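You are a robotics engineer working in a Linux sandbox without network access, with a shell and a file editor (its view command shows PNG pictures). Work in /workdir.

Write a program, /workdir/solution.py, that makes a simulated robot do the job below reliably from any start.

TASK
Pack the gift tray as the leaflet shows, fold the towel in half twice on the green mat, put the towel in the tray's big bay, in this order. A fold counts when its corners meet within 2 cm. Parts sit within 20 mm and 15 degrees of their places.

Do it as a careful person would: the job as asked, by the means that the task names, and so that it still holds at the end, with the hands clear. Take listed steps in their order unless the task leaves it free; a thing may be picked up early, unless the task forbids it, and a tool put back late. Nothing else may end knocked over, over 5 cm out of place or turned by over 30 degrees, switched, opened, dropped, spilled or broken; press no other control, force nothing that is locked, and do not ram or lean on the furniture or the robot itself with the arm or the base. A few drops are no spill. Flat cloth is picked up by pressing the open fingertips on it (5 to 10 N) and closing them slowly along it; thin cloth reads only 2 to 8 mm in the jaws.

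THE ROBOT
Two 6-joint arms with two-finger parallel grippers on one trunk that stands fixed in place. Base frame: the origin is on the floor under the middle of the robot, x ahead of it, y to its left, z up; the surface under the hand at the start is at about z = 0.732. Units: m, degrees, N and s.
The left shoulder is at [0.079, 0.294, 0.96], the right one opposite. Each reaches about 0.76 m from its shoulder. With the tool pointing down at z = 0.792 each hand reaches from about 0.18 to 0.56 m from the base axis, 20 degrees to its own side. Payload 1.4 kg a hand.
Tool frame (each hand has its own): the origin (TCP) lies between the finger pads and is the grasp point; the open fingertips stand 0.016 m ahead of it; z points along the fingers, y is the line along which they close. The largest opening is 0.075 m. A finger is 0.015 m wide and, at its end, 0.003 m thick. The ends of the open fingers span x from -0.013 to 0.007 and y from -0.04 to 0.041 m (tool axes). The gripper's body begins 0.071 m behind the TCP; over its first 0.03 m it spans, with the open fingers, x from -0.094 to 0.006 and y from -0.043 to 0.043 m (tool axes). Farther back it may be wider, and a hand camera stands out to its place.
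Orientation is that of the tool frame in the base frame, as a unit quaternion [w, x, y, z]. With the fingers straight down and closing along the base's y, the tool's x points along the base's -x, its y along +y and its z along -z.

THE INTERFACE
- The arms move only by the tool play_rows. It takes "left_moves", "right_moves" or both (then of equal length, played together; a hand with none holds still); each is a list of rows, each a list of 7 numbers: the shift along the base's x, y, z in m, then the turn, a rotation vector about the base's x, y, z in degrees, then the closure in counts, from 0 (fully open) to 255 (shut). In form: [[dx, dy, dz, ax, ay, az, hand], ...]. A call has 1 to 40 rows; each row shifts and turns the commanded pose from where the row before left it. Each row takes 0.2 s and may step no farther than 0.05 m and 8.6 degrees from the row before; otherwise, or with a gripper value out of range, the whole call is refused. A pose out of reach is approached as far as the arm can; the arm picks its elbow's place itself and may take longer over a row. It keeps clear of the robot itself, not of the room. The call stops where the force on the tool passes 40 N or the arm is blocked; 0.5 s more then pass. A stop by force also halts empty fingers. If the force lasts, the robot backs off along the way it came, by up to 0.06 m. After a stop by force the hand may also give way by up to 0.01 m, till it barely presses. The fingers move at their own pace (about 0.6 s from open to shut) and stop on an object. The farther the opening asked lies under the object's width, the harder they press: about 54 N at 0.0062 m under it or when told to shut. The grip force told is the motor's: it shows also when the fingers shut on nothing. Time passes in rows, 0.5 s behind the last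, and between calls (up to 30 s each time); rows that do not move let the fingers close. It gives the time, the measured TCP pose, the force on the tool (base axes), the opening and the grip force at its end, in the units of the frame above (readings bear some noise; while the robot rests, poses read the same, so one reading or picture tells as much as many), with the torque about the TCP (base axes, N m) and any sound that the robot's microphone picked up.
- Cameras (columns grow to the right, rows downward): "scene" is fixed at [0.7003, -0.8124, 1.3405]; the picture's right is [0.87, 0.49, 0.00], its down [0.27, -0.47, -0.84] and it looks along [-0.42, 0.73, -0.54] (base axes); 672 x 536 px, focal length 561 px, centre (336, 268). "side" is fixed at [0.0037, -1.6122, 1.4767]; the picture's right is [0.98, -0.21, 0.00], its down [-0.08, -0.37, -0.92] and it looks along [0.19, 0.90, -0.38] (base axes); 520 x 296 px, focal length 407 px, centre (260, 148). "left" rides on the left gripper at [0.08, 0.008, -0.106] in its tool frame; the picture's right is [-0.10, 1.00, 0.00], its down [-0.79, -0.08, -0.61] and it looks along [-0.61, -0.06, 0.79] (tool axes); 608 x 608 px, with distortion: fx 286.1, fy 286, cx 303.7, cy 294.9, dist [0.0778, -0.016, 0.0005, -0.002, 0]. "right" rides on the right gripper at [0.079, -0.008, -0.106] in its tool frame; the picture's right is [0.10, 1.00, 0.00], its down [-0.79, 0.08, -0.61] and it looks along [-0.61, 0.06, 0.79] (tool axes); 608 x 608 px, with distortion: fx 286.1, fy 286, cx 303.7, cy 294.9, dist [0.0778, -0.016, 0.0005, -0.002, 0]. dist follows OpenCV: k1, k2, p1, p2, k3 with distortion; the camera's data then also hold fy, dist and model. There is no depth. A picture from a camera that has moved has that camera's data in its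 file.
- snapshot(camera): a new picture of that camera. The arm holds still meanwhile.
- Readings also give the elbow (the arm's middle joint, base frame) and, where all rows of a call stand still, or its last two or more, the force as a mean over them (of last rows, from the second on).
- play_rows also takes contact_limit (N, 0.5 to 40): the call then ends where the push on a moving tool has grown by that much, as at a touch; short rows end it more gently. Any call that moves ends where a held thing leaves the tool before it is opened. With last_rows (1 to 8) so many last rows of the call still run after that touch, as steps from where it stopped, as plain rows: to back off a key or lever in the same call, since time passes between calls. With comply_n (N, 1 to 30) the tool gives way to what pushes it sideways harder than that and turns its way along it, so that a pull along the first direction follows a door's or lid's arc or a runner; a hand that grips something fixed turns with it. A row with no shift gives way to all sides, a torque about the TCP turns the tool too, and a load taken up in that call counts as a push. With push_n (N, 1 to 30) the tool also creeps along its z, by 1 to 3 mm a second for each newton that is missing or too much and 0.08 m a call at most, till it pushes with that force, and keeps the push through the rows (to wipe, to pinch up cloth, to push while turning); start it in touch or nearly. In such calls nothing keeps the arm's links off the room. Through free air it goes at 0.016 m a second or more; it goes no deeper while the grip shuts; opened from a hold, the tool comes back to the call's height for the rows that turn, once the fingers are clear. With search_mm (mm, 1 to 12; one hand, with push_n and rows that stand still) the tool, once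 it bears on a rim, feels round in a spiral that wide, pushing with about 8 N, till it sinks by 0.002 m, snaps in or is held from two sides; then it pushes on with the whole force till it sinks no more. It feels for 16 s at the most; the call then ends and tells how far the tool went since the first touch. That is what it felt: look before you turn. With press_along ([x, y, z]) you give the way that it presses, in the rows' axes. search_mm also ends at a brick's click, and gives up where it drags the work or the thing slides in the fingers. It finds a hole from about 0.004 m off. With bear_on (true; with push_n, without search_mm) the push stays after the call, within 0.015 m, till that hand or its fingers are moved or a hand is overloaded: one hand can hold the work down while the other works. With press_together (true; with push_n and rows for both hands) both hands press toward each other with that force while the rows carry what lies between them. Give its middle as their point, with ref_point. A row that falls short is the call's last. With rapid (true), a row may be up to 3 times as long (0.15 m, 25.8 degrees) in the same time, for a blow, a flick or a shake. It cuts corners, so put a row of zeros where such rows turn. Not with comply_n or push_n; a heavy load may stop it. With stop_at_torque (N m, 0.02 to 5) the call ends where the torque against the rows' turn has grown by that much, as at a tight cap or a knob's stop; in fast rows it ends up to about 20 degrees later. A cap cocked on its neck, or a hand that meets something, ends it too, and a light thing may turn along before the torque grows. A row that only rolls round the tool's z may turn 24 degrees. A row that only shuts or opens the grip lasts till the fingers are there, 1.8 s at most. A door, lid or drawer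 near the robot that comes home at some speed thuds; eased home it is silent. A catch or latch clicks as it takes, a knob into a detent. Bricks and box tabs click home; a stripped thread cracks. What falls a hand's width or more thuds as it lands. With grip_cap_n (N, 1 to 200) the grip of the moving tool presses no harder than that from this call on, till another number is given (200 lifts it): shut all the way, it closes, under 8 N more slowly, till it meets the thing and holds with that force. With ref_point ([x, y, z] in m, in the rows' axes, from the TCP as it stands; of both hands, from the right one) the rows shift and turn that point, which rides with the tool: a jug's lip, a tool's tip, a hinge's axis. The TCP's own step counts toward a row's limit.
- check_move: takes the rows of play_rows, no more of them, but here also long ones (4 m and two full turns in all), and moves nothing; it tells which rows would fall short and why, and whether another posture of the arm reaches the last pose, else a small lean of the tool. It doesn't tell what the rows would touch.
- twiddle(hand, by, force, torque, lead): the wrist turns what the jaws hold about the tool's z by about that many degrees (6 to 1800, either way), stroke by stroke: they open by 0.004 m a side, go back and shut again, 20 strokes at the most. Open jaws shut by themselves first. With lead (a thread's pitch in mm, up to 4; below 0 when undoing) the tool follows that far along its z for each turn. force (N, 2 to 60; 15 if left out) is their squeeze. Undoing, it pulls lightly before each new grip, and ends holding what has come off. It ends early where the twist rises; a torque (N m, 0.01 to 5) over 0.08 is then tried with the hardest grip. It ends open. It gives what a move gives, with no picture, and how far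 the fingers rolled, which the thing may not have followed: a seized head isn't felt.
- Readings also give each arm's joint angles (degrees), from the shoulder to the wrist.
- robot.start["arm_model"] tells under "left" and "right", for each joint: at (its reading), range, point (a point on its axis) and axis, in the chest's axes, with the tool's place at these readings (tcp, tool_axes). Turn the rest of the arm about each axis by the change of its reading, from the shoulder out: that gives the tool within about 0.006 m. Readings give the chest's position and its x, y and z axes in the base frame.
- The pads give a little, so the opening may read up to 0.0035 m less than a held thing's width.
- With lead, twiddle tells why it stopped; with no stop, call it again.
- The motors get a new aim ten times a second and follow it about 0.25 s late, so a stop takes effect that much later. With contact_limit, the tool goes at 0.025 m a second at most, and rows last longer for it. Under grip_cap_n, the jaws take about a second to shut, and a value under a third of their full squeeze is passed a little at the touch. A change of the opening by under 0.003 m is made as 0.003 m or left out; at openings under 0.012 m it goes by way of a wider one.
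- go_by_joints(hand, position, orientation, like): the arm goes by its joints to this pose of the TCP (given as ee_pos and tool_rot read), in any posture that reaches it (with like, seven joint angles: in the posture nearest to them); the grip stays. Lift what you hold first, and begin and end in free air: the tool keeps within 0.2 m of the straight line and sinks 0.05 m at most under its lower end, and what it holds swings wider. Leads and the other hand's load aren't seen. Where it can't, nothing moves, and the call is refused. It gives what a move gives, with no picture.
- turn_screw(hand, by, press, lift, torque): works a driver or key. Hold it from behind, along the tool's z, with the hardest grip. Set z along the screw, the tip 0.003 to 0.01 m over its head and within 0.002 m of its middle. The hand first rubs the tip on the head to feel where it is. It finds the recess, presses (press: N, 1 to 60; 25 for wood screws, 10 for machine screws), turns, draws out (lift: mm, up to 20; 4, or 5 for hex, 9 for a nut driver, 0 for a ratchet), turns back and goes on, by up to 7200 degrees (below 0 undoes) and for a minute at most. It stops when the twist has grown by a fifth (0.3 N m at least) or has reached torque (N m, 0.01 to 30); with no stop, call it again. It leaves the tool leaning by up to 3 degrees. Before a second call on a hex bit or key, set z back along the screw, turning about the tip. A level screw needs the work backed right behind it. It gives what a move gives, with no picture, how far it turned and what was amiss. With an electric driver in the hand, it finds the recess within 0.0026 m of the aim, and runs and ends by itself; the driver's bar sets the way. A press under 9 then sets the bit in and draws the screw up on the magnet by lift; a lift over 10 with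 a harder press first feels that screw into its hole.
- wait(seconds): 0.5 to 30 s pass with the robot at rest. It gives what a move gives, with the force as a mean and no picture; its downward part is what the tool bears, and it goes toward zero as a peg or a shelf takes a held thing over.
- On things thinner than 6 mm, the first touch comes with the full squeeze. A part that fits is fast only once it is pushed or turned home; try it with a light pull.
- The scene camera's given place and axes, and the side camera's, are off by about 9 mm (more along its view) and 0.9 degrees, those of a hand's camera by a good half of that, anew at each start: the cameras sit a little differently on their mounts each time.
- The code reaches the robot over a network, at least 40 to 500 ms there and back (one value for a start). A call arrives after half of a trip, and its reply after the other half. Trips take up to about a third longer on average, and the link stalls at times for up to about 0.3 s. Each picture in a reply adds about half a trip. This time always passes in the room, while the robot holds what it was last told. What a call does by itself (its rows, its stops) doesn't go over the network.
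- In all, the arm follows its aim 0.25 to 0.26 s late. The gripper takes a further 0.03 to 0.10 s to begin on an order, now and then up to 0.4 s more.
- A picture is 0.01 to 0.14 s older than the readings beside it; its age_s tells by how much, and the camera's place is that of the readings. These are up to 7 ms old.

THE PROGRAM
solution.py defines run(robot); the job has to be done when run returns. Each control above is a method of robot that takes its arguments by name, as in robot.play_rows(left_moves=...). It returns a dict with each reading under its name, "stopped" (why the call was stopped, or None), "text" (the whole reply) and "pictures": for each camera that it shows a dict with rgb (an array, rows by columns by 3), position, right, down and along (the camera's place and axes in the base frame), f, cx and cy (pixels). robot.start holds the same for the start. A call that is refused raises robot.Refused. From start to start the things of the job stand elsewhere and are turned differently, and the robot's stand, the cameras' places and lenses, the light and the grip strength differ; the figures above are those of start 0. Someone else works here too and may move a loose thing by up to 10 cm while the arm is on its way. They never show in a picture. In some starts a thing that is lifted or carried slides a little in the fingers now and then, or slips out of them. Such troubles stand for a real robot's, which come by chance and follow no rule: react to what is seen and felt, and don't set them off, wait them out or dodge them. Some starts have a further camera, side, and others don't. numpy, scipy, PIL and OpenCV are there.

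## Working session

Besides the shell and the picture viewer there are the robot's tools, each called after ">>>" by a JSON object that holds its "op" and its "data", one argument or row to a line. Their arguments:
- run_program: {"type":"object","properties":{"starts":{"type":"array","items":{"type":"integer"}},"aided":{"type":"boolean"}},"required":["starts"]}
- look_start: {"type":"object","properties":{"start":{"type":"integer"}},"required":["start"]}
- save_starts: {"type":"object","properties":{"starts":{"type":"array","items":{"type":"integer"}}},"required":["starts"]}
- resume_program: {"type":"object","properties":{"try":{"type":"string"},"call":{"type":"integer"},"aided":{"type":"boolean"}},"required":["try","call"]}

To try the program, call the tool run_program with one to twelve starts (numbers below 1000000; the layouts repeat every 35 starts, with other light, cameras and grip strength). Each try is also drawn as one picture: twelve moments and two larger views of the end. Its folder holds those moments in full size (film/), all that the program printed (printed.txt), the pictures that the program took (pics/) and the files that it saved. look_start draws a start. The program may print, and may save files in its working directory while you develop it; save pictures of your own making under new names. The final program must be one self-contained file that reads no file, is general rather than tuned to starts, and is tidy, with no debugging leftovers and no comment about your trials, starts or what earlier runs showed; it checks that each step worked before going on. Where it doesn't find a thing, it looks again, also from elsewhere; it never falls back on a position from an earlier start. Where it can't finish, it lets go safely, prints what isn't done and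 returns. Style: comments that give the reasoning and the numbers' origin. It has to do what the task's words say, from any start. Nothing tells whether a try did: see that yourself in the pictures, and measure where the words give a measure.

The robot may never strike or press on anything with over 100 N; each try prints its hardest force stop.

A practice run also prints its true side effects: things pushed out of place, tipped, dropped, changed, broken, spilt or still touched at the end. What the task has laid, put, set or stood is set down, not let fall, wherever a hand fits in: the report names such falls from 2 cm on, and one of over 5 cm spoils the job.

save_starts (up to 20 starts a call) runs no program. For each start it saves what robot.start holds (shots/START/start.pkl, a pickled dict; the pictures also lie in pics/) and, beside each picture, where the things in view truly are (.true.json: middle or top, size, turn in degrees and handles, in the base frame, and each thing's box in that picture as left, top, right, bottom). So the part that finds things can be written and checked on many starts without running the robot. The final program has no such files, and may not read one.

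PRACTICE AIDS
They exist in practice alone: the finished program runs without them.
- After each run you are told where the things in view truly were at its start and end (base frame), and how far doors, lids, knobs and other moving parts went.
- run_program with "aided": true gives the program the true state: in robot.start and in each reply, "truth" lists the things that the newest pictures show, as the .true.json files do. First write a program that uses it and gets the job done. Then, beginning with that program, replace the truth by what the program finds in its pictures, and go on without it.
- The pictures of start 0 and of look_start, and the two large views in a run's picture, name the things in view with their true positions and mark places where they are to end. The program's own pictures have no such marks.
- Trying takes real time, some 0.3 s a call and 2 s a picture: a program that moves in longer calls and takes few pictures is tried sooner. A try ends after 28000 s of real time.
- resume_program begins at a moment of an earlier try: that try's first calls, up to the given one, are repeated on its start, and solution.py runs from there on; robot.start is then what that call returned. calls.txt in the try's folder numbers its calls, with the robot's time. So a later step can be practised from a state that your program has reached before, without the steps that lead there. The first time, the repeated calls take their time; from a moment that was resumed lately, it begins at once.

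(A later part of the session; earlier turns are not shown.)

```bash
cd /workdir; cat > tools_list.py <<'E'
import json,glob,pickle,sys,os
for s in range(40):
    if not os.path.exists(f'shots/{s}'): continue
    d=pickle.load(open(f'shots/{s}/start.pkl','rb'))
    T={}
    for f in glob.glob(f'shots/{s}/pics/*.true.json'):
        for t in json.load(open(f))['things']: T[t['name']]=t
    def g(n):
        t=T.get(n)
        if not t: return '-'
        c=t.get('centre',t.get('top'))
        return '%.2f %5.2f %4d'%(c[0],c[1],t.get('yaw',0))
    print('%2d'%s,len(d['pictures']),'|'.join(g(n) for n in ['gift tray','green mat','leaflet','blue left-foot slide','blue right-foot slide','soap bar','nail brush','bubble bath']), [n for n in T if n not in ['gift tray','green mat','leaflet','blue left-foot slide','blue right-foot slide','soap bar','nail brush','bubble bath','towel',"tray's big bay"]], d['pictures']['scene']['position'].round(2))
E
python3 tools_list.py
python3 - <<'E'
from PIL import Image
import glob
for k in range(2):
    W=Image.new('RGB',(5*400,4*320))
    for i in range(20):
        im=Image.open(f'/workdir/shots/{k*20+i}/pics/000_scene.png'); print(im.size,end='')
        im.thumbnail((400,320))
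        W.paste(im,((i%5)*400,(i//5)*320))
    W.save(f'/workdir/pics/sc{k}.png')
E
```

```text
 0 4 0.34 -0.49  -90|0.34 -0.07  -90|0.66 -0.15  -82|0.27  0.33   97|0.29  0.21  -92|0.55  0.34   80|0.41  0.31  -90|0.65  0.12   -3 [] [ 0.7  -0.81  1.34]
 1 4 0.40 -0.49  -90|0.40 -0.07  -90|0.72 -0.29 -101|0.31  0.32 -104|0.32  0.19  -96|0.71  0.07  -62|0.46  0.22  149|0.56  0.22  -27 [] [ 0.02 -0.01  1.48]
 2 4 -|0.40 -0.01  -90|-|0.41  0.40  -91|0.31  0.29   97|0.61  0.27 -153|0.45  0.24  -88|0.60  0.18  -93 [] [ 0.7  -1.    1.64]
 3 4 0.34 -0.29  -90|0.34  0.14  -90|0.67  0.04  -99|0.29  0.52   84|0.26  0.39  -97|0.45  0.46  -72|0.48  0.54   82|0.59  0.33   44 [] [ 0.78 -0.48  1.44]
 4 4 0.40 -0.49  -90|0.40 -0.07  -90|-|0.39  0.33   77|0.32  0.21  -89|0.67  0.29  -77|0.51  0.20   87|0.66  0.13  -45 [] [ 0.05 -1.09  1.56]
 5 4 0.45 -0.34  -90|0.45  0.09  -90|-|0.43  0.48   65|0.35  0.35  -92|0.64  0.41  170|0.67  0.50   59|0.57  0.34  -60 [] [ 0.55 -0.69  1.41]
 6 4 0.40 -0.44  -90|0.40 -0.01  -90|0.70 -0.23  -96|0.43  0.40   94|0.31  0.28  -97|0.58  0.15  169|0.68  0.28   91|0.58  0.30   97 [] [ 0.66 -0.66  1.51]
 7 4 -|0.45 -0.01  -90|-|0.39  0.35   88|0.37  0.24  -93|0.67  0.23  135|0.40  0.44   90|0.68  0.14   74 [] [ 0.6  -0.71  1.45]
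 8 4 -|0.34 -0.07  -90|0.65 -0.18  -94|0.28  0.32   87|0.27  0.20  -81|0.45  0.23 -102|0.46  0.33  126|0.56  0.28 -118 [] [ 0.7  -0.63  1.52]
 9 4 -|0.40 -0.01  -90|-|0.37  0.40 -113|0.36  0.27  -85|0.67  0.42   80|0.64  0.34   75|0.56  0.22 -112 [] [ 0.66 -0.62  1.6 ]
10 4 -|0.40 -0.07  -90|-|0.29  0.37 -124|0.33  0.20  -86|0.61  0.22  -51|0.44  0.34   28|0.60  0.34  105 [] [ 0.67 -0.75  1.45]
11 4 0.34 -0.39  -90|0.34  0.04  -90|0.63 -0.14  -97|0.26  0.42   81|0.26  0.29  -89|0.61  0.19 -132|0.47  0.49   85|0.47  0.28  113 [] [ 0.68 -0.62  1.45]
12 4 0.40 -0.29  -90|0.40  0.14  -90|-|0.35  0.52   93|0.32  0.41  -93|0.62  0.40   55|0.63  0.55 -110|0.35  0.60  131 [] [ 0.21 -0.66  1.36]
13 4 -|0.45 -0.01  -90|-|0.35  0.43   99|0.45  0.28   92|0.67  0.28  174|0.56  0.41   43|0.64  0.41 -140 [] [ 0.09 -1.03  1.59]
14 4 -|0.45 -0.01  -90|-|0.45  0.40   83|0.42  0.26  -91|0.72  0.23  -22|0.63  0.36  144|0.57  0.29  179 [] [ 0.19 -0.73  1.41]
15 4 -|0.45 -0.01  -90|-|0.36  0.38   74|0.39  0.25  -92|0.55  0.41  110|0.64  0.28   24|0.66  0.18   13 [] [ 0.06 -1.4   1.75]
16 4 0.40 -0.44  -90|0.40 -0.01  -90|0.69 -0.21 -102|0.32  0.40 -104|0.32  0.26 -106|0.61  0.41  -92|0.49  0.42   44|0.68  0.29  -63 [] [-0.26 -0.5   1.43]
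17 4 -|0.40 -0.01  -90|-|0.31  0.38   94|0.31  0.26 -103|0.68  0.28  113|0.53  0.34  100|0.46  0.28 -155 [] [ 0.12 -0.72  1.44]
18 4 -|0.45 -0.07  -90|-|0.39  0.35   86|0.36  0.22  -96|0.55  0.34   -1|0.61  0.24 -143|0.52  0.24 -169 [] [ 0.86 -0.44  1.59]
19 4 -|0.49  0.04  -90|-|0.43  0.40   87|0.43  0.29  -91|0.61  0.36  -97|0.73  0.46    3|0.48  0.49   53 [] [ 0.55 -0.62  1.63]
20 4 -|0.45 -0.07  -90|-|0.40  0.31   87|0.36  0.19  -92|0.75  0.24  -20|0.41  0.39    1|0.55  0.25  -85 [] [ 0.93 -0.51  1.57]
21 4 0.49 -0.44  -90|0.49 -0.01  -90|-|0.41  0.35   88|0.43  0.25  -92|0.76  0.21  -59|0.65  0.31   73|0.36  0.43  175 [] [ 0.76 -0.74  1.97]
22 4 -|0.40 -0.01  -90|-|0.34  0.37   99|0.37  0.25  -98|0.64  0.40   29|0.65  0.30 -124|0.54  0.41  178 [] [ 0.54 -0.86  1.36]
23 4 -|0.49  0.09  -90|-|0.45  0.45   90|0.43  0.35  -92|0.77  0.28   59|0.65  0.36  -54|0.51  0.53  -95 [] [ 0.48 -0.54  1.6 ]
24 4 0.40 -0.29  -90|0.40  0.14  -90|-|0.63  0.44  -68|0.33  0.44  -90|0.69  0.59 -115|0.54  0.55  170|0.32  0.54 -175 [] [ 0.64 -0.37  1.71]
25 4 -|0.45 -0.07  -90|-|0.41  0.35   84|0.44  0.20  -92|0.67  0.18   -6|0.58  0.32  -62|0.65  0.27   36 [] [ 0.34 -0.84  1.36]
26 4 0.45 -0.39  -90|0.45  0.04  -90|-|0.37  0.45   78|0.40  0.30  -95|0.54  0.48   -7|0.57  0.32   56|0.71  0.25  -88 [] [ 0.77 -0.63  1.47]
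27 4 0.40 -0.29  -90|0.40  0.14  -90|-|0.34  0.56  -71|0.27  0.42  -99|0.44  0.41   13|0.62  0.45 -132|0.61  0.32   57 [] [ 0.87 -0.15  1.67]
28 4 -|0.45  0.04  -90|-|0.38  0.40   96|0.36  0.30  -88|0.53  0.38 -108|0.51  0.49 -176|0.61  0.31  -35 [] [ 0.47 -0.77  1.41]
29 4 0.45 -0.39  -90|0.45  0.04  -90|-|0.42  0.43  112|0.39  0.29  -92|0.74  0.29  -66|0.57  0.32 -164|0.65  0.27 -135 [] [ 0.8  -0.84  1.77]
30 4 0.45 -0.39  -90|0.45  0.04  -90|-|0.39  0.40   89|0.39  0.29  -91|0.64  0.28 -130|0.55  0.47    4|0.53  0.33  -24 [] [ 0.82 -0.86  1.7 ]
31 4 -|0.45 -0.01  -90|-|0.41  0.37   72|0.40  0.24  -96|0.62  0.23  155|0.71  0.40  -24|0.54  0.26  -85 [] [ 0.64 -0.82  1.4 ]
32 4 0.40 -0.44  -90|0.40 -0.01  -90|0.67 -0.34  -91|0.32  0.39  100|0.40  0.26  -96|0.68  0.14   19|0.55  0.31  166|0.51  0.42  179 [] [ 0.85 -0.73  1.37]
33 4 0.34 -0.29  -90|0.34  0.14  -90|-|0.29  0.54   73|0.29  0.41  -99|0.46  0.47  -29|0.44  0.56  134|0.61  0.30   58 [] [ 0.66 -0.42  1.62]
34 4 -|0.34 -0.01  -90|-|0.30  0.41  122|0.26  0.24  -93|0.56  0.11  -62|0.56  0.42  -52|0.49  0.34  -27 [] [ 0.8  -1.01  1.6 ]
35 4 -|0.34 -0.07  -90|0.66 -0.15  -82|0.27  0.33   97|0.29  0.21  -92|0.55  0.34   80|0.41  0.31  -90|0.65  0.12   -3 [] [ 0.76 -1.12  1.51]
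36 4 0.40 -0.49  -90|0.40 -0.07  -90|-|0.31  0.32 -104|0.32  0.19  -96|0.71  0.07  -62|0.46  0.22  149|0.56  0.22  -27 [] [-0.43 -1.32  1.74]
37 4 0.40 -0.44  -90|0.40 -0.01  -90|0.68 -0.30  -91|0.41  0.40  -91|0.31  0.29   97|0.61  0.27 -153|0.45  0.24  -88|0.60  0.18  -93 [] [ 0.81 -0.43  1.61]
38 4 0.34 -0.29  -90|0.34  0.14  -90|0.67  0.04  -99|0.29  0.52   84|0.26  0.39  -97|0.45  0.46  -72|0.48  0.54   82|0.59  0.33   44 [] [ 0.64 -0.47  1.55]
39 4 0.40 -0.49  -90|0.40 -0.07  -90|-|0.39  0.33   77|0.32  0.21  -89|0.67  0.29  -77|0.51  0.20   87|0.66  0.13  -45 [] [ 0.89 -0.35  1.64]
(672, 536)(672, 536)(672, 536)(672, 536)(672, 536)(672, 536)(672, 536)(672, 536)(672, 536)(672, 536)(672, 536)(672, 536)(672, 536)(672, 536)(672, 536)(672, 536)(672, 536)(672, 536)(672, 536)(672, 536)(672, 536)(672, 536)(672, 536)(672, 536)(672, 536)(672, 536)(672, 536)(672, 536)(672, 536)(672, 536)(672, 536)(672, 536)(672, 536)(672, 536)(672, 536)(672, 536)(672, 536)(672, 536)(672, 536)(672, 536)
```

View /workdir/pics/sc0.png

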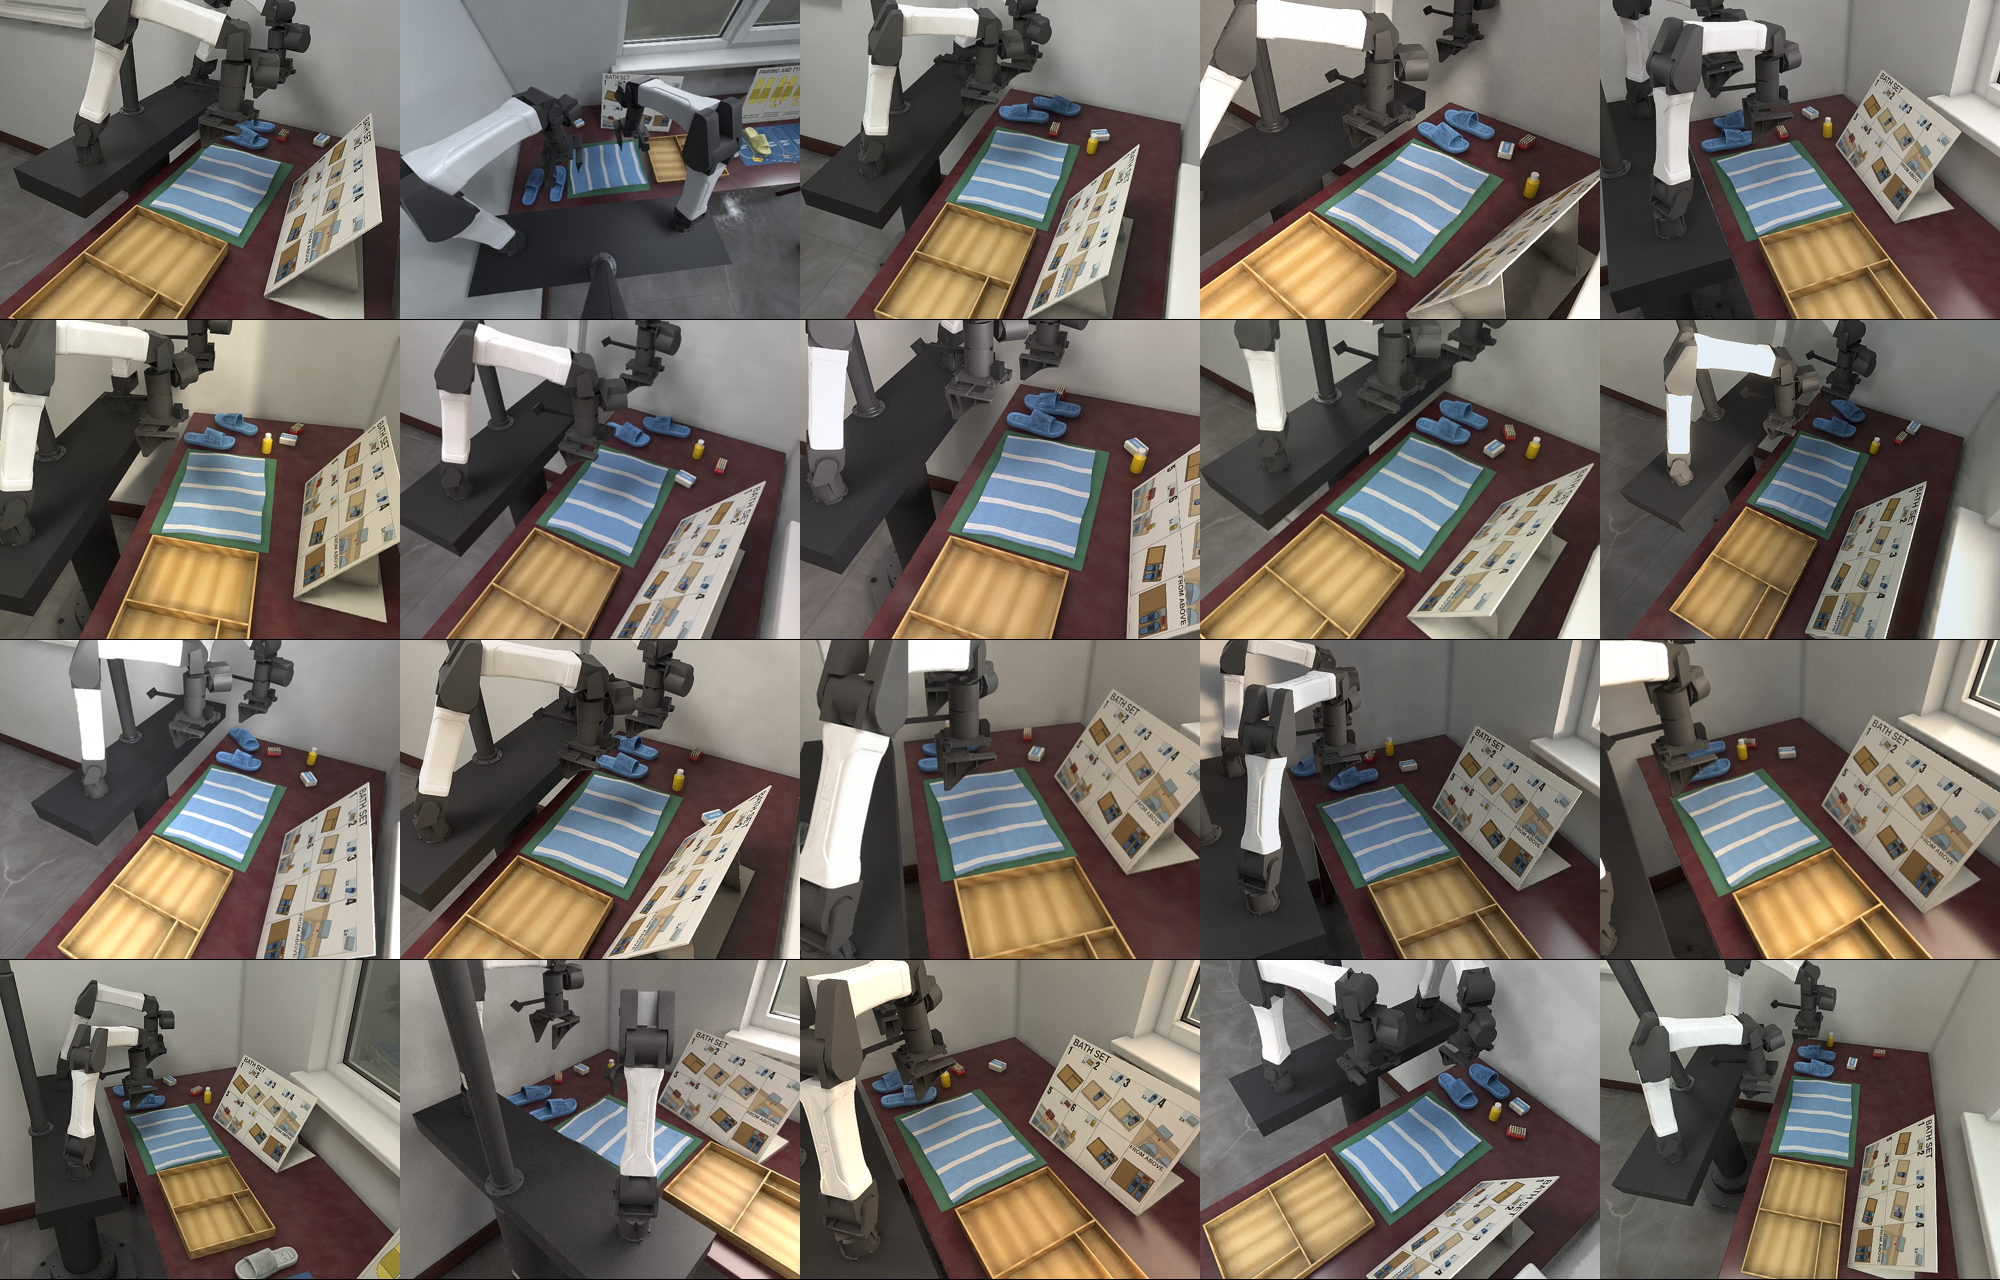

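```bash
cd /workdir; python3 - <<'E'
from PIL import Image
W=Image.new('RGB',(1800,1000))
im=Image.open('shots/14/pics/000_scene.png').crop((380,70,672,400)).resize((292*3,330*3),Image.BICUBIC);W.paste(im,(0,0))
im=Image.open('shots/17/pics/000_scene.png').crop((380,70,672,400)).resize((292*3,330*3),Image.BICUBIC);W.paste(im,(900,0))
W.save('pics/leaf.png')
E
```

```text
(no output)
```

View /workdir/pics/leaf.png

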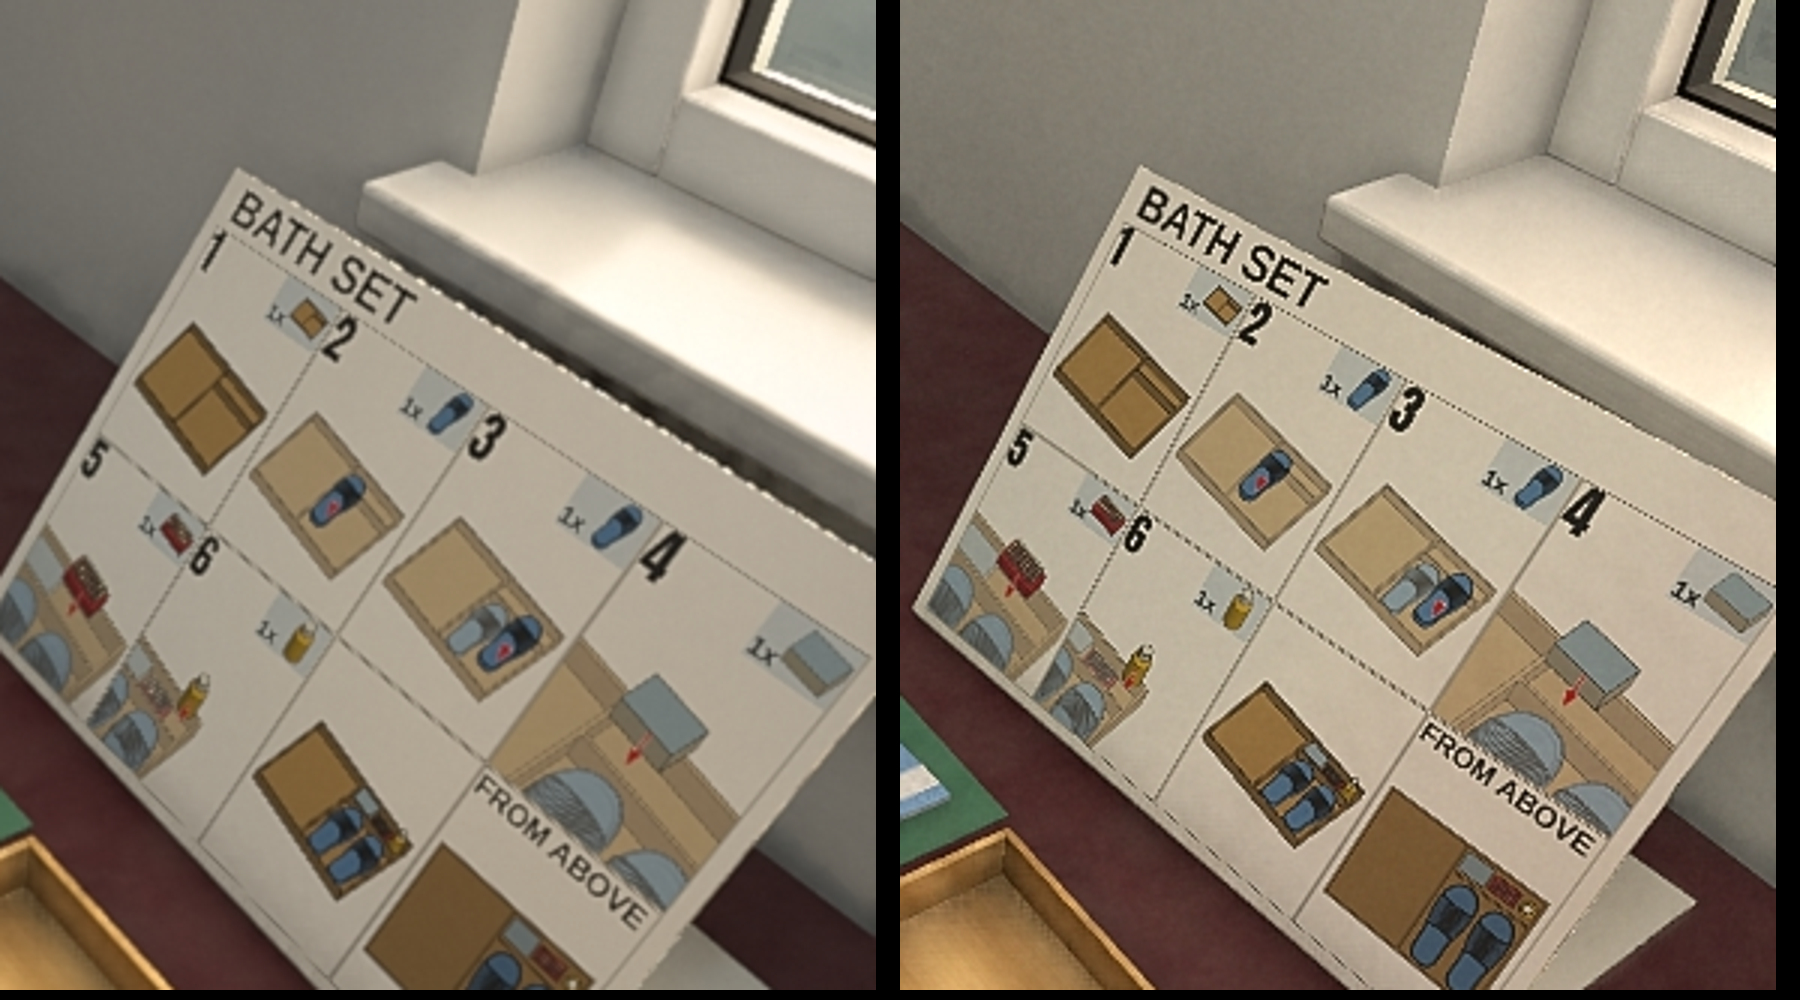

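```bash
cd /workdir; cat > solution.py <<'E'
import numpy as np, time, pickle
from scipy.spatial.transform import Rotation as Rot
def quat(R):
    x,y,z,w=Rot.from_matrix(R).as_quat(); return [w,x,y,z]
def mat(q): return Rot.from_quat([q[1],q[2],q[3],q[0]]).as_matrix()
DOWN=np.diag([-1.,1,-1])
def Rz(a): return Rot.from_euler('z',a,degrees=True).as_matrix()
def Ry(a): return Rot.from_euler('y',a,degrees=True).as_matrix()
def run(robot):
    print([m for m in dir(robot) if not m.startswith('_')])
    s=robot.start
    cmd={h:(np.array(s[h+'_ee_pos']),mat(s[h+'_tool_rot'])) for h in ('left','right')}
    log=[]
    def move(h,p,R):
        p0,R0=cmd[h]; d=np.array(p)-p0; rv=Rot.from_matrix(R@R0.T).as_rotvec(degrees=True)
        n=int(max(np.linalg.norm(d)/0.03,np.linalg.norm(rv)/7))+1
        rows=[list(d/n)+list(rv/n)+[0]]*n
        t=time.time()
        r=robot.play_rows(**{h+'_moves':rows})
        cmd[h]=(np.array(p),R)
        print('move',h,p,'->',r[h+'_ee_pos'],Rot.from_matrix(mat(r[h+'_tool_rot'])@R.T).as_rotvec(degrees=True).round(1),r['t'],list(r.get('pictures',{})),r[h+'_joint angles'],r[h+'_contact_force'],time.time()-t)
        return r
    def snap(h):
        t=time.time()
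        r=robot.snapshot(camera=h); log.append(r); print('snap',r['t'],time.time()-t,list(r)); return r
    r=move('right',[0.40,-0.2,0.98],Ry(-10)@DOWN); print(r['text']); r=snap('right'); print(r['text'])
    move('right',[0.50,-0.3,0.92],DOWN); snap('right')
    move('right',[0.40,-0.45,0.90],Ry(20)@DOWN); snap('right')
    move('right',[0.40,-0.58,0.90],Ry(10)@DOWN); snap('right')
    move('right',[0.45,-0.3,0.95],Rz(-90)@DOWN); snap('right')
    move('left',[0.40,0.27,0.88],Ry(10)@DOWN); snap('left')
    move('left',[0.50,0.3,0.83],Ry(0)@DOWN); snap('left')
    move('left',[0.55,0.25,0.85],Ry(-20)@DOWN); snap('left')
    print(robot.check_move(left_moves=[[0.3,0,0,0,0,0,0]])['text'])
    snap('scene')
    pickle.dump(log,open('log.pkl','wb'))
E
```

```text
(no output)
```

>>> {"op": "run_program", "data": {
  "starts": [0],
  "aided": true
}}

```text
start 0: the program crashed; ended at 1 s after 2 calls; force stops 0; side effects: none; picture: runs/003_start0/film.png
truly, at the start (base frame, m): blue left-foot slide middle [0.274, 0.331, 0.761], turned 97.0 degrees; blue right-foot slide middle [0.293, 0.206, 0.761], turned -92.0 degrees; soap bar middle [0.548, 0.342, 0.743], turned 80.0 degrees; nail brush middle [0.415, 0.308, 0.743], turned -90.0 degrees; bubble bath middle [0.653, 0.123, 0.766], turned -3.0 degrees; towel middle [0.345, -0.064, 0.735], its own corners [[0.22, -0.267, 0.735], [0.482, -0.251, 0.736], [0.464, 0.131, 0.735], [0.202, 0.115, 0.735]], 100% lying open; green mat top [0.345, -0.065, 0.732], turned -90.0 degrees; tray's big bay top [0.345, -0.4, 0.735], turned -90.0 degrees; leaflet middle [0.66, -0.153, 0.863], turned -82.0 degrees; gift tray middle [0.345, -0.49, 0.748], turned -90.0 degrees
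truly, at the end (base frame, m): blue left-foot slide middle [0.274, 0.331, 0.761], turned 97.0 degrees; blue right-foot slide middle [0.293, 0.206, 0.761], turned -92.0 degrees; soap bar middle [0.548, 0.342, 0.743], turned 80.0 degrees; nail brush middle [0.415, 0.308, 0.743], turned -90.0 degrees; bubble bath middle [0.653, 0.123, 0.766], turned -3.0 degrees; towel middle [0.345, -0.064, 0.735], its own corners [[0.22, -0.267, 0.735], [0.482, -0.251, 0.736], [0.464, 0.131, 0.735], [0.202, 0.115, 0.735]], 100% lying open; green mat top [0.345, -0.065, 0.732], turned -90.0 degrees; tray's big bay top [0.345, -0.4, 0.735], turned -90.0 degrees; leaflet middle [0.66, -0.153, 0.863], turned -82.0 degrees; gift tray middle [0.345, -0.49, 0.748], turned -90.0 degrees
['Refused', 'start']
move right [0.4, -0.2, 0.98] -> [0.3982, -0.1977, 0.9765] [0.1 0.9 0.2] 1.2 [] [16.1, 19.2, 0.0, 81.9, 70.1, 92.4, 15.7] [-1.3, -0.6, -3.2] 0.7991147041320801
t: 1.2
left_ee_pos: [0.347, 0.1888, 0.9485]
left_tool_rot: [0.0, 0.001, 1.0, 0.003]
left_contact_force: [-1.3, 1.9, -0.2]
left_wrist_torque: [-0.02, 0.01, -0.03]
left_gripper_width: 0.075
left_grasp_force: 0.0
left_joint angles: [18.7, 17.3, 0.0, 91.8, 71.0, 90.3, 18.6]
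left_elbow: [0.153, 0.268, 1.212]
right_ee_pos: [0.3982, -0.1977, 0.9765]
right_tool_rot: [0.079, -0.002, 0.997, 0.001]
right_contact_force: [-1.3, -0.6, -3.2]
right_wrist_torque: [0.06, -0.01, 0.0]
right_gripper_width: 0.075
right_grasp_force: 0.1
right_joint angles: [16.1, 19.2, 0.0, 81.9, 70.1, 92.4, 15.7]
right_elbow: [0.1631, -0.27, 1.209]
right joints allow a turn about the tool's z of: [100.0, -140.0]
chest position: [-0.0002, 0.0001, 0.9602]
chest axes: [[1.0, 0.0, 0.0], [0.0, 1.0, 0.0], [0.0, 0.0, 1.0]]
Traceback (most recent call last):
  File "solution.py", line 26, in run
    r=move('right',[0.40,-0.2,0.98],Ry(-10)@DOWN); print(r['text']); r=snap('right'); print(r['text'])
                                                                       ~~~~^^^^^^^^^
  File "solution.py", line 25, in snap
    r=robot.snapshot(camera=h); log.append(r); print('snap',r['t'],time.time()-t,list(r)); return r
                                                            ~^^^^^
KeyError: 't'
```

```bash
cd /workdir; sed -i "s/print('snap',r\['t'\],/print('snap',/" solution.py; ls runs/003_start0 runs/003_start0/*; cat runs/003_start0/calls.txt
```

```text
runs/003_start0/calls.txt
runs/003_start0/film.png
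runs/003_start0/printed.txt
runs/003_start0/solution.py

runs/003_start0:
calls.txt
film
film.png
pics
printed.txt
solution.py

runs/003_start0/film:
00_0s.png
01_0s.png
02_0s.png
03_0s.png
04_0s.png
05_0s.png
06_1s.png
07_1s.png
08_1s.png
09_1s.png
10_1s.png
11_1s.png

runs/003_start0/pics:
000_left.json
000_left.png
000_right.json
000_right.png
000_scene.json
000_scene.png
000_side.json
000_side.png
002_right.json
002_right.png
1 1.2 s play_rows
2 1.3 s snapshot
```

>>> {"op": "run_program", "data": {
  "starts": [0],
  "aided": true
}}

```text
start 0: the program ran to its end; ended at 14 s after 18 calls; force stops 0; side effects: none; picture: runs/004_start0/film.png
truly, at the start (base frame, m): blue left-foot slide middle [0.274, 0.331, 0.761], turned 97.0 degrees; blue right-foot slide middle [0.293, 0.206, 0.761], turned -92.0 degrees; soap bar middle [0.548, 0.342, 0.743], turned 80.0 degrees; nail brush middle [0.415, 0.308, 0.743], turned -90.0 degrees; bubble bath middle [0.653, 0.123, 0.766], turned -3.0 degrees; towel middle [0.345, -0.064, 0.735], its own corners [[0.22, -0.267, 0.735], [0.482, -0.251, 0.736], [0.464, 0.131, 0.735], [0.202, 0.115, 0.735]], 100% lying open; green mat top [0.345, -0.065, 0.732], turned -90.0 degrees; tray's big bay top [0.345, -0.4, 0.735], turned -90.0 degrees; leaflet middle [0.66, -0.153, 0.863], turned -82.0 degrees; gift tray middle [0.345, -0.49, 0.748], turned -90.0 degrees
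truly, at the end (base frame, m): blue left-foot slide middle [0.274, 0.331, 0.761], turned 97.0 degrees; blue right-foot slide middle [0.293, 0.206, 0.761], turned -92.0 degrees; soap bar middle [0.548, 0.342, 0.743], turned 80.0 degrees; nail brush middle [0.415, 0.308, 0.743], turned -90.0 degrees; bubble bath middle [0.653, 0.123, 0.766], turned -3.0 degrees; towel middle [0.345, -0.064, 0.735], its own corners [[0.22, -0.267, 0.735], [0.482, -0.251, 0.736], [0.464, 0.131, 0.735], [0.202, 0.115, 0.735]], 100% lying open; green mat top [0.345, -0.065, 0.732], turned -90.0 degrees; tray's big bay top [0.345, -0.4, 0.735], turned -90.0 degrees; leaflet middle [0.66, -0.153, 0.863], turned -82.0 degrees; gift tray middle [0.345, -0.49, 0.748], turned -90.0 degrees
91.8, 71.0, 90.3, 18.6]
left_elbow: [0.153, 0.268, 1.212]
right_ee_pos: [0.3982, -0.1977, 0.9765]
right_tool_rot: [0.079, -0.002, 0.997, 0.001]
right_contact_force: [-1.3, -0.6, -3.2]
right_wrist_torque: [0.06, -0.01, 0.0]
right_gripper_width: 0.075
right_grasp_force: 0.1
right_joint angles: [16.1, 19.2, 0.0, 81.9, 70.1, 92.4, 15.7]
right_elbow: [0.1631, -0.27, 1.209]
right joints allow a turn about the tool's z of: [100.0, -140.0]
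chest position: [-0.0002, 0.0001, 0.9602]
chest axes: [[1.0, 0.0, 0.0], [0.0, 1.0, 0.0], [0.0, 0.0, 1.0]]
snap 1.4376487731933594 ['stopped', 'text', 'taken', 'truth', 'pictures']
taken
move right [0.5, -0.3, 0.92] -> [0.5078, -0.2981, 0.9173] [ 0.  -1.9  0. ] 3.1 [] [0.2, 54.7, 0.0, 38.5, 84.8, 90.0, 0.2] [-15.7, -0.3, -6.0] 1.1443207263946533
snap 1.1946260929107666 ['stopped', 'text', 'taken', 'truth', 'pictures']
move right [0.4, -0.45, 0.9] -> [0.4689, -0.3561, 0.9055] [ -0.3 -14.3  -0.3] 4.4 [] [-6.8, 52.1, 0.0, 47.5, 86.0, 90.8, -6.4] [6.0, 0.1, 0.7] 0.8518111705780029
snap 1.2494604587554932 ['stopped', 'text', 'taken', 'truth', 'pictures']
move right [0.4, -0.58, 0.9] -> [0.4592, -0.4835, 0.9086] [  0.1 -11.8  -0.1] 6.2 [] [-22.8, 49.7, 0.0, 49.5, 79.1, 89.2, -22.7] [-6.4, 2.2, -2.5] 1.0591599941253662
snap 1.3039069175720215 ['stopped', 'text', 'taken', 'truth', 'pictures']
move right [0.45, -0.3, 0.95] -> [0.5087, -0.2382, 0.956] [-11.5  -1.9  10.2] 9.2 [] [6.6, 43.5, 0.0, 48.8, 86.1, 101.5, 86.3] [-5.0, -1.3, -2.8] 1.8463342189788818
snap 1.6028146743774414 ['stopped', 'text', 'taken', 'truth', 'pictures']
move left [0.4, 0.27, 0.88] -> [0.3983, 0.268, 0.881] [ 0.2 -0.1 -0. ] 10.8 [] [4.5, 37.1, 0.0, 80.4, 72.4, 89.4, 4.4] [-8.5, 1.3, -1.7] 1.0478875637054443
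snap 1.15625 ['stopped', 'text', 'taken', 'truth', 'pictures']
move left [0.5, 0.3, 0.83] -> [0.498, 0.2981, 0.8335] [-0.2  0.   0.2] 12.4 [] [0.1, 53.8, 0.0, 59.5, 66.6, 89.8, 0.4] [6.0, -1.3, 0.5] 0.9767215251922607
snap 1.3530573844909668 ['stopped', 'text', 'taken', 'truth', 'pictures']
move left [0.55, 0.25, 0.85] -> [0.5496, 0.2518, 0.8482] [-0.2  0.3 -0.2] 13.7 [] [5.7, 45.1, 0.0, 71.8, 43.5, 91.7, 5.3] [9.6, -0.6, -0.3] 0.812711238861084
snap 1.1011638641357422 ['stopped', 'text', 'taken', 'truth', 'pictures']
left hand would fall short: row 1 (row 1: the arm can't take that pose from this posture; short by 0.232 m and 0.0 degrees; no clear posture reaches the last pose from here)
snap 0.7815313339233398 ['stopped', 'text', 'taken', 'truth', 'pictures']
```

View /workdir/runs/004_start0/film.png

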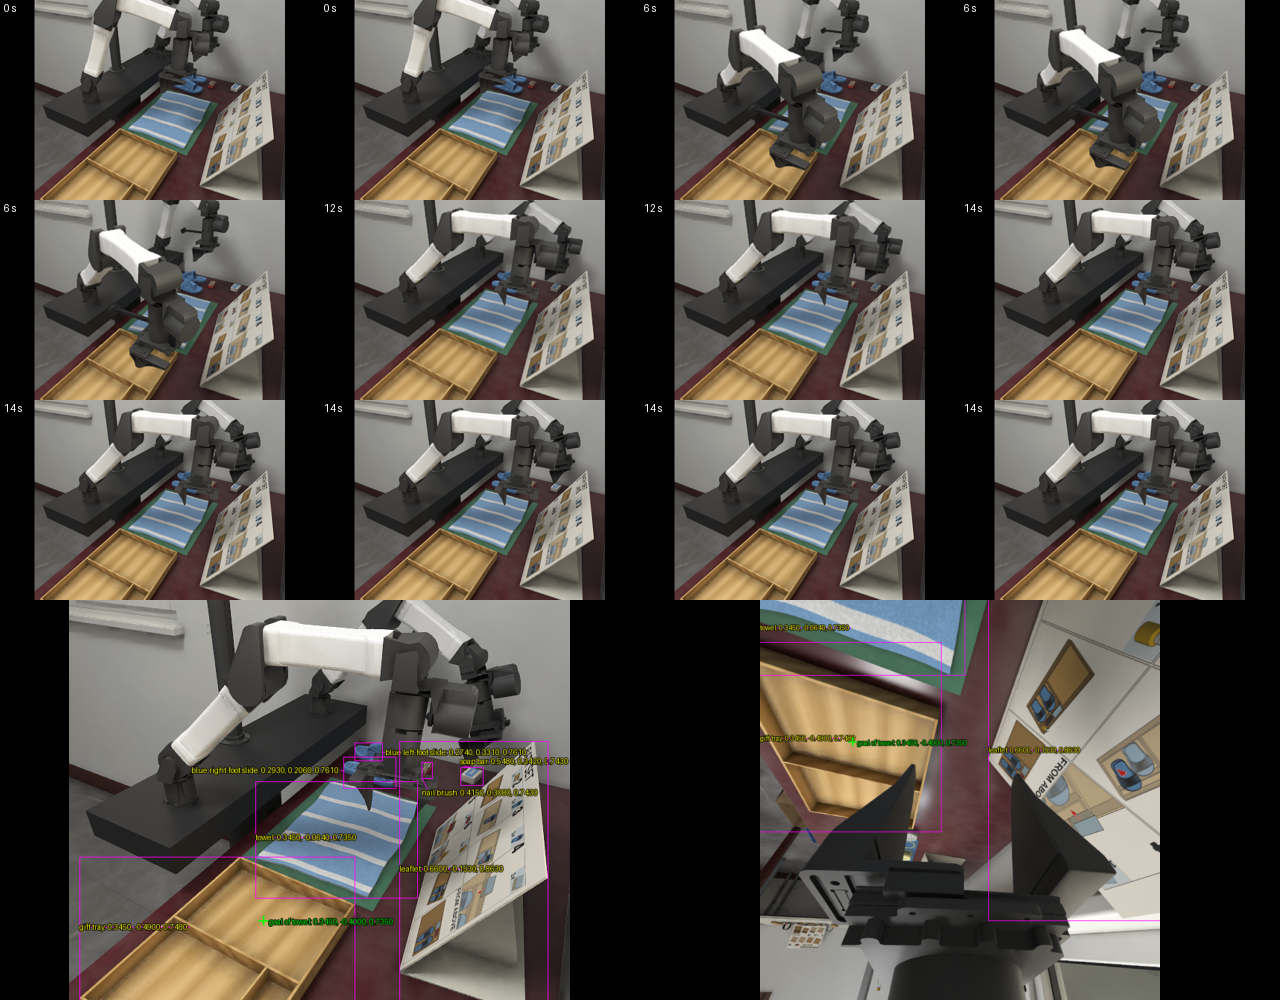

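```bash
cd /workdir; ls runs/004_start0 runs/004_start0/pics; cat runs/004_start0/calls.txt; cat > mont.py <<'E'
import sys
from PIL import Image, ImageDraw
def mont(files,out,cols=3,w=None):
    ims=[Image.open(f).convert('RGB') for f in files]
    if w: ims=[im.resize((w,int(im.size[1]*w/im.size[0])),Image.BICUBIC) for im in ims]
    W=max(i.size[0] for i in ims);H=max(i.size[1] for i in ims)
    rows=(len(ims)+cols-1)//cols
    M=Image.new('RGB',(W*cols,H*rows))
    for k,(im,f) in enumerate(zip(ims,files)):
        ImageDraw.Draw(im).text((3,3),'/'.join(f.split('/')[-3:]),fill=(255,255,0))
        M.paste(im,((k%cols)*W,(k//cols)*H))
    M.save(out)
if __name__=='__main__':
    mont(sys.argv[4:],sys.argv[1],int(sys.argv[2]),int(sys.argv[3]) or None)
E
python3 mont.py pics/m.png 3 0 $(ls runs/004_start0/pics/*.png | grep -v 000_)
```

```text
runs/004_start0:
calls.txt
film
film.png
log.pkl
pics
printed.txt
solution.py

runs/004_start0/pics:
000_left.json
000_left.png
000_right.json
000_right.png
000_scene.json
000_scene.png
000_side.json
000_side.png
002_right.json
002_right.png
004_right.json
004_right.png
006_right.json
006_right.png
009_right.json
009_right.png
011_right.json
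011_right.png
013_left.json
013_left.png
016_left.json
016_left.png
018_left.json
018_left.png
020_scene.json
020_scene.png
1 1.2 s play_rows
2 1.3 s snapshot
3 3.1 s play_rows
4 3.2 s snapshot
5 4.4 s play_rows
6 4.5 s snapshot
7 6.2 s play_rows
8 6.2 s snapshot
9 9.2 s play_rows
10 9.3 s snapshot
11 10.8 s play_rows
12 10.8 s snapshot
13 12.4 s play_rows
14 12.5 s snapshot
15 13.7 s play_rows
16 13.8 s snapshot
17 13.9 s check_move
18 14.0 s snapshot
```

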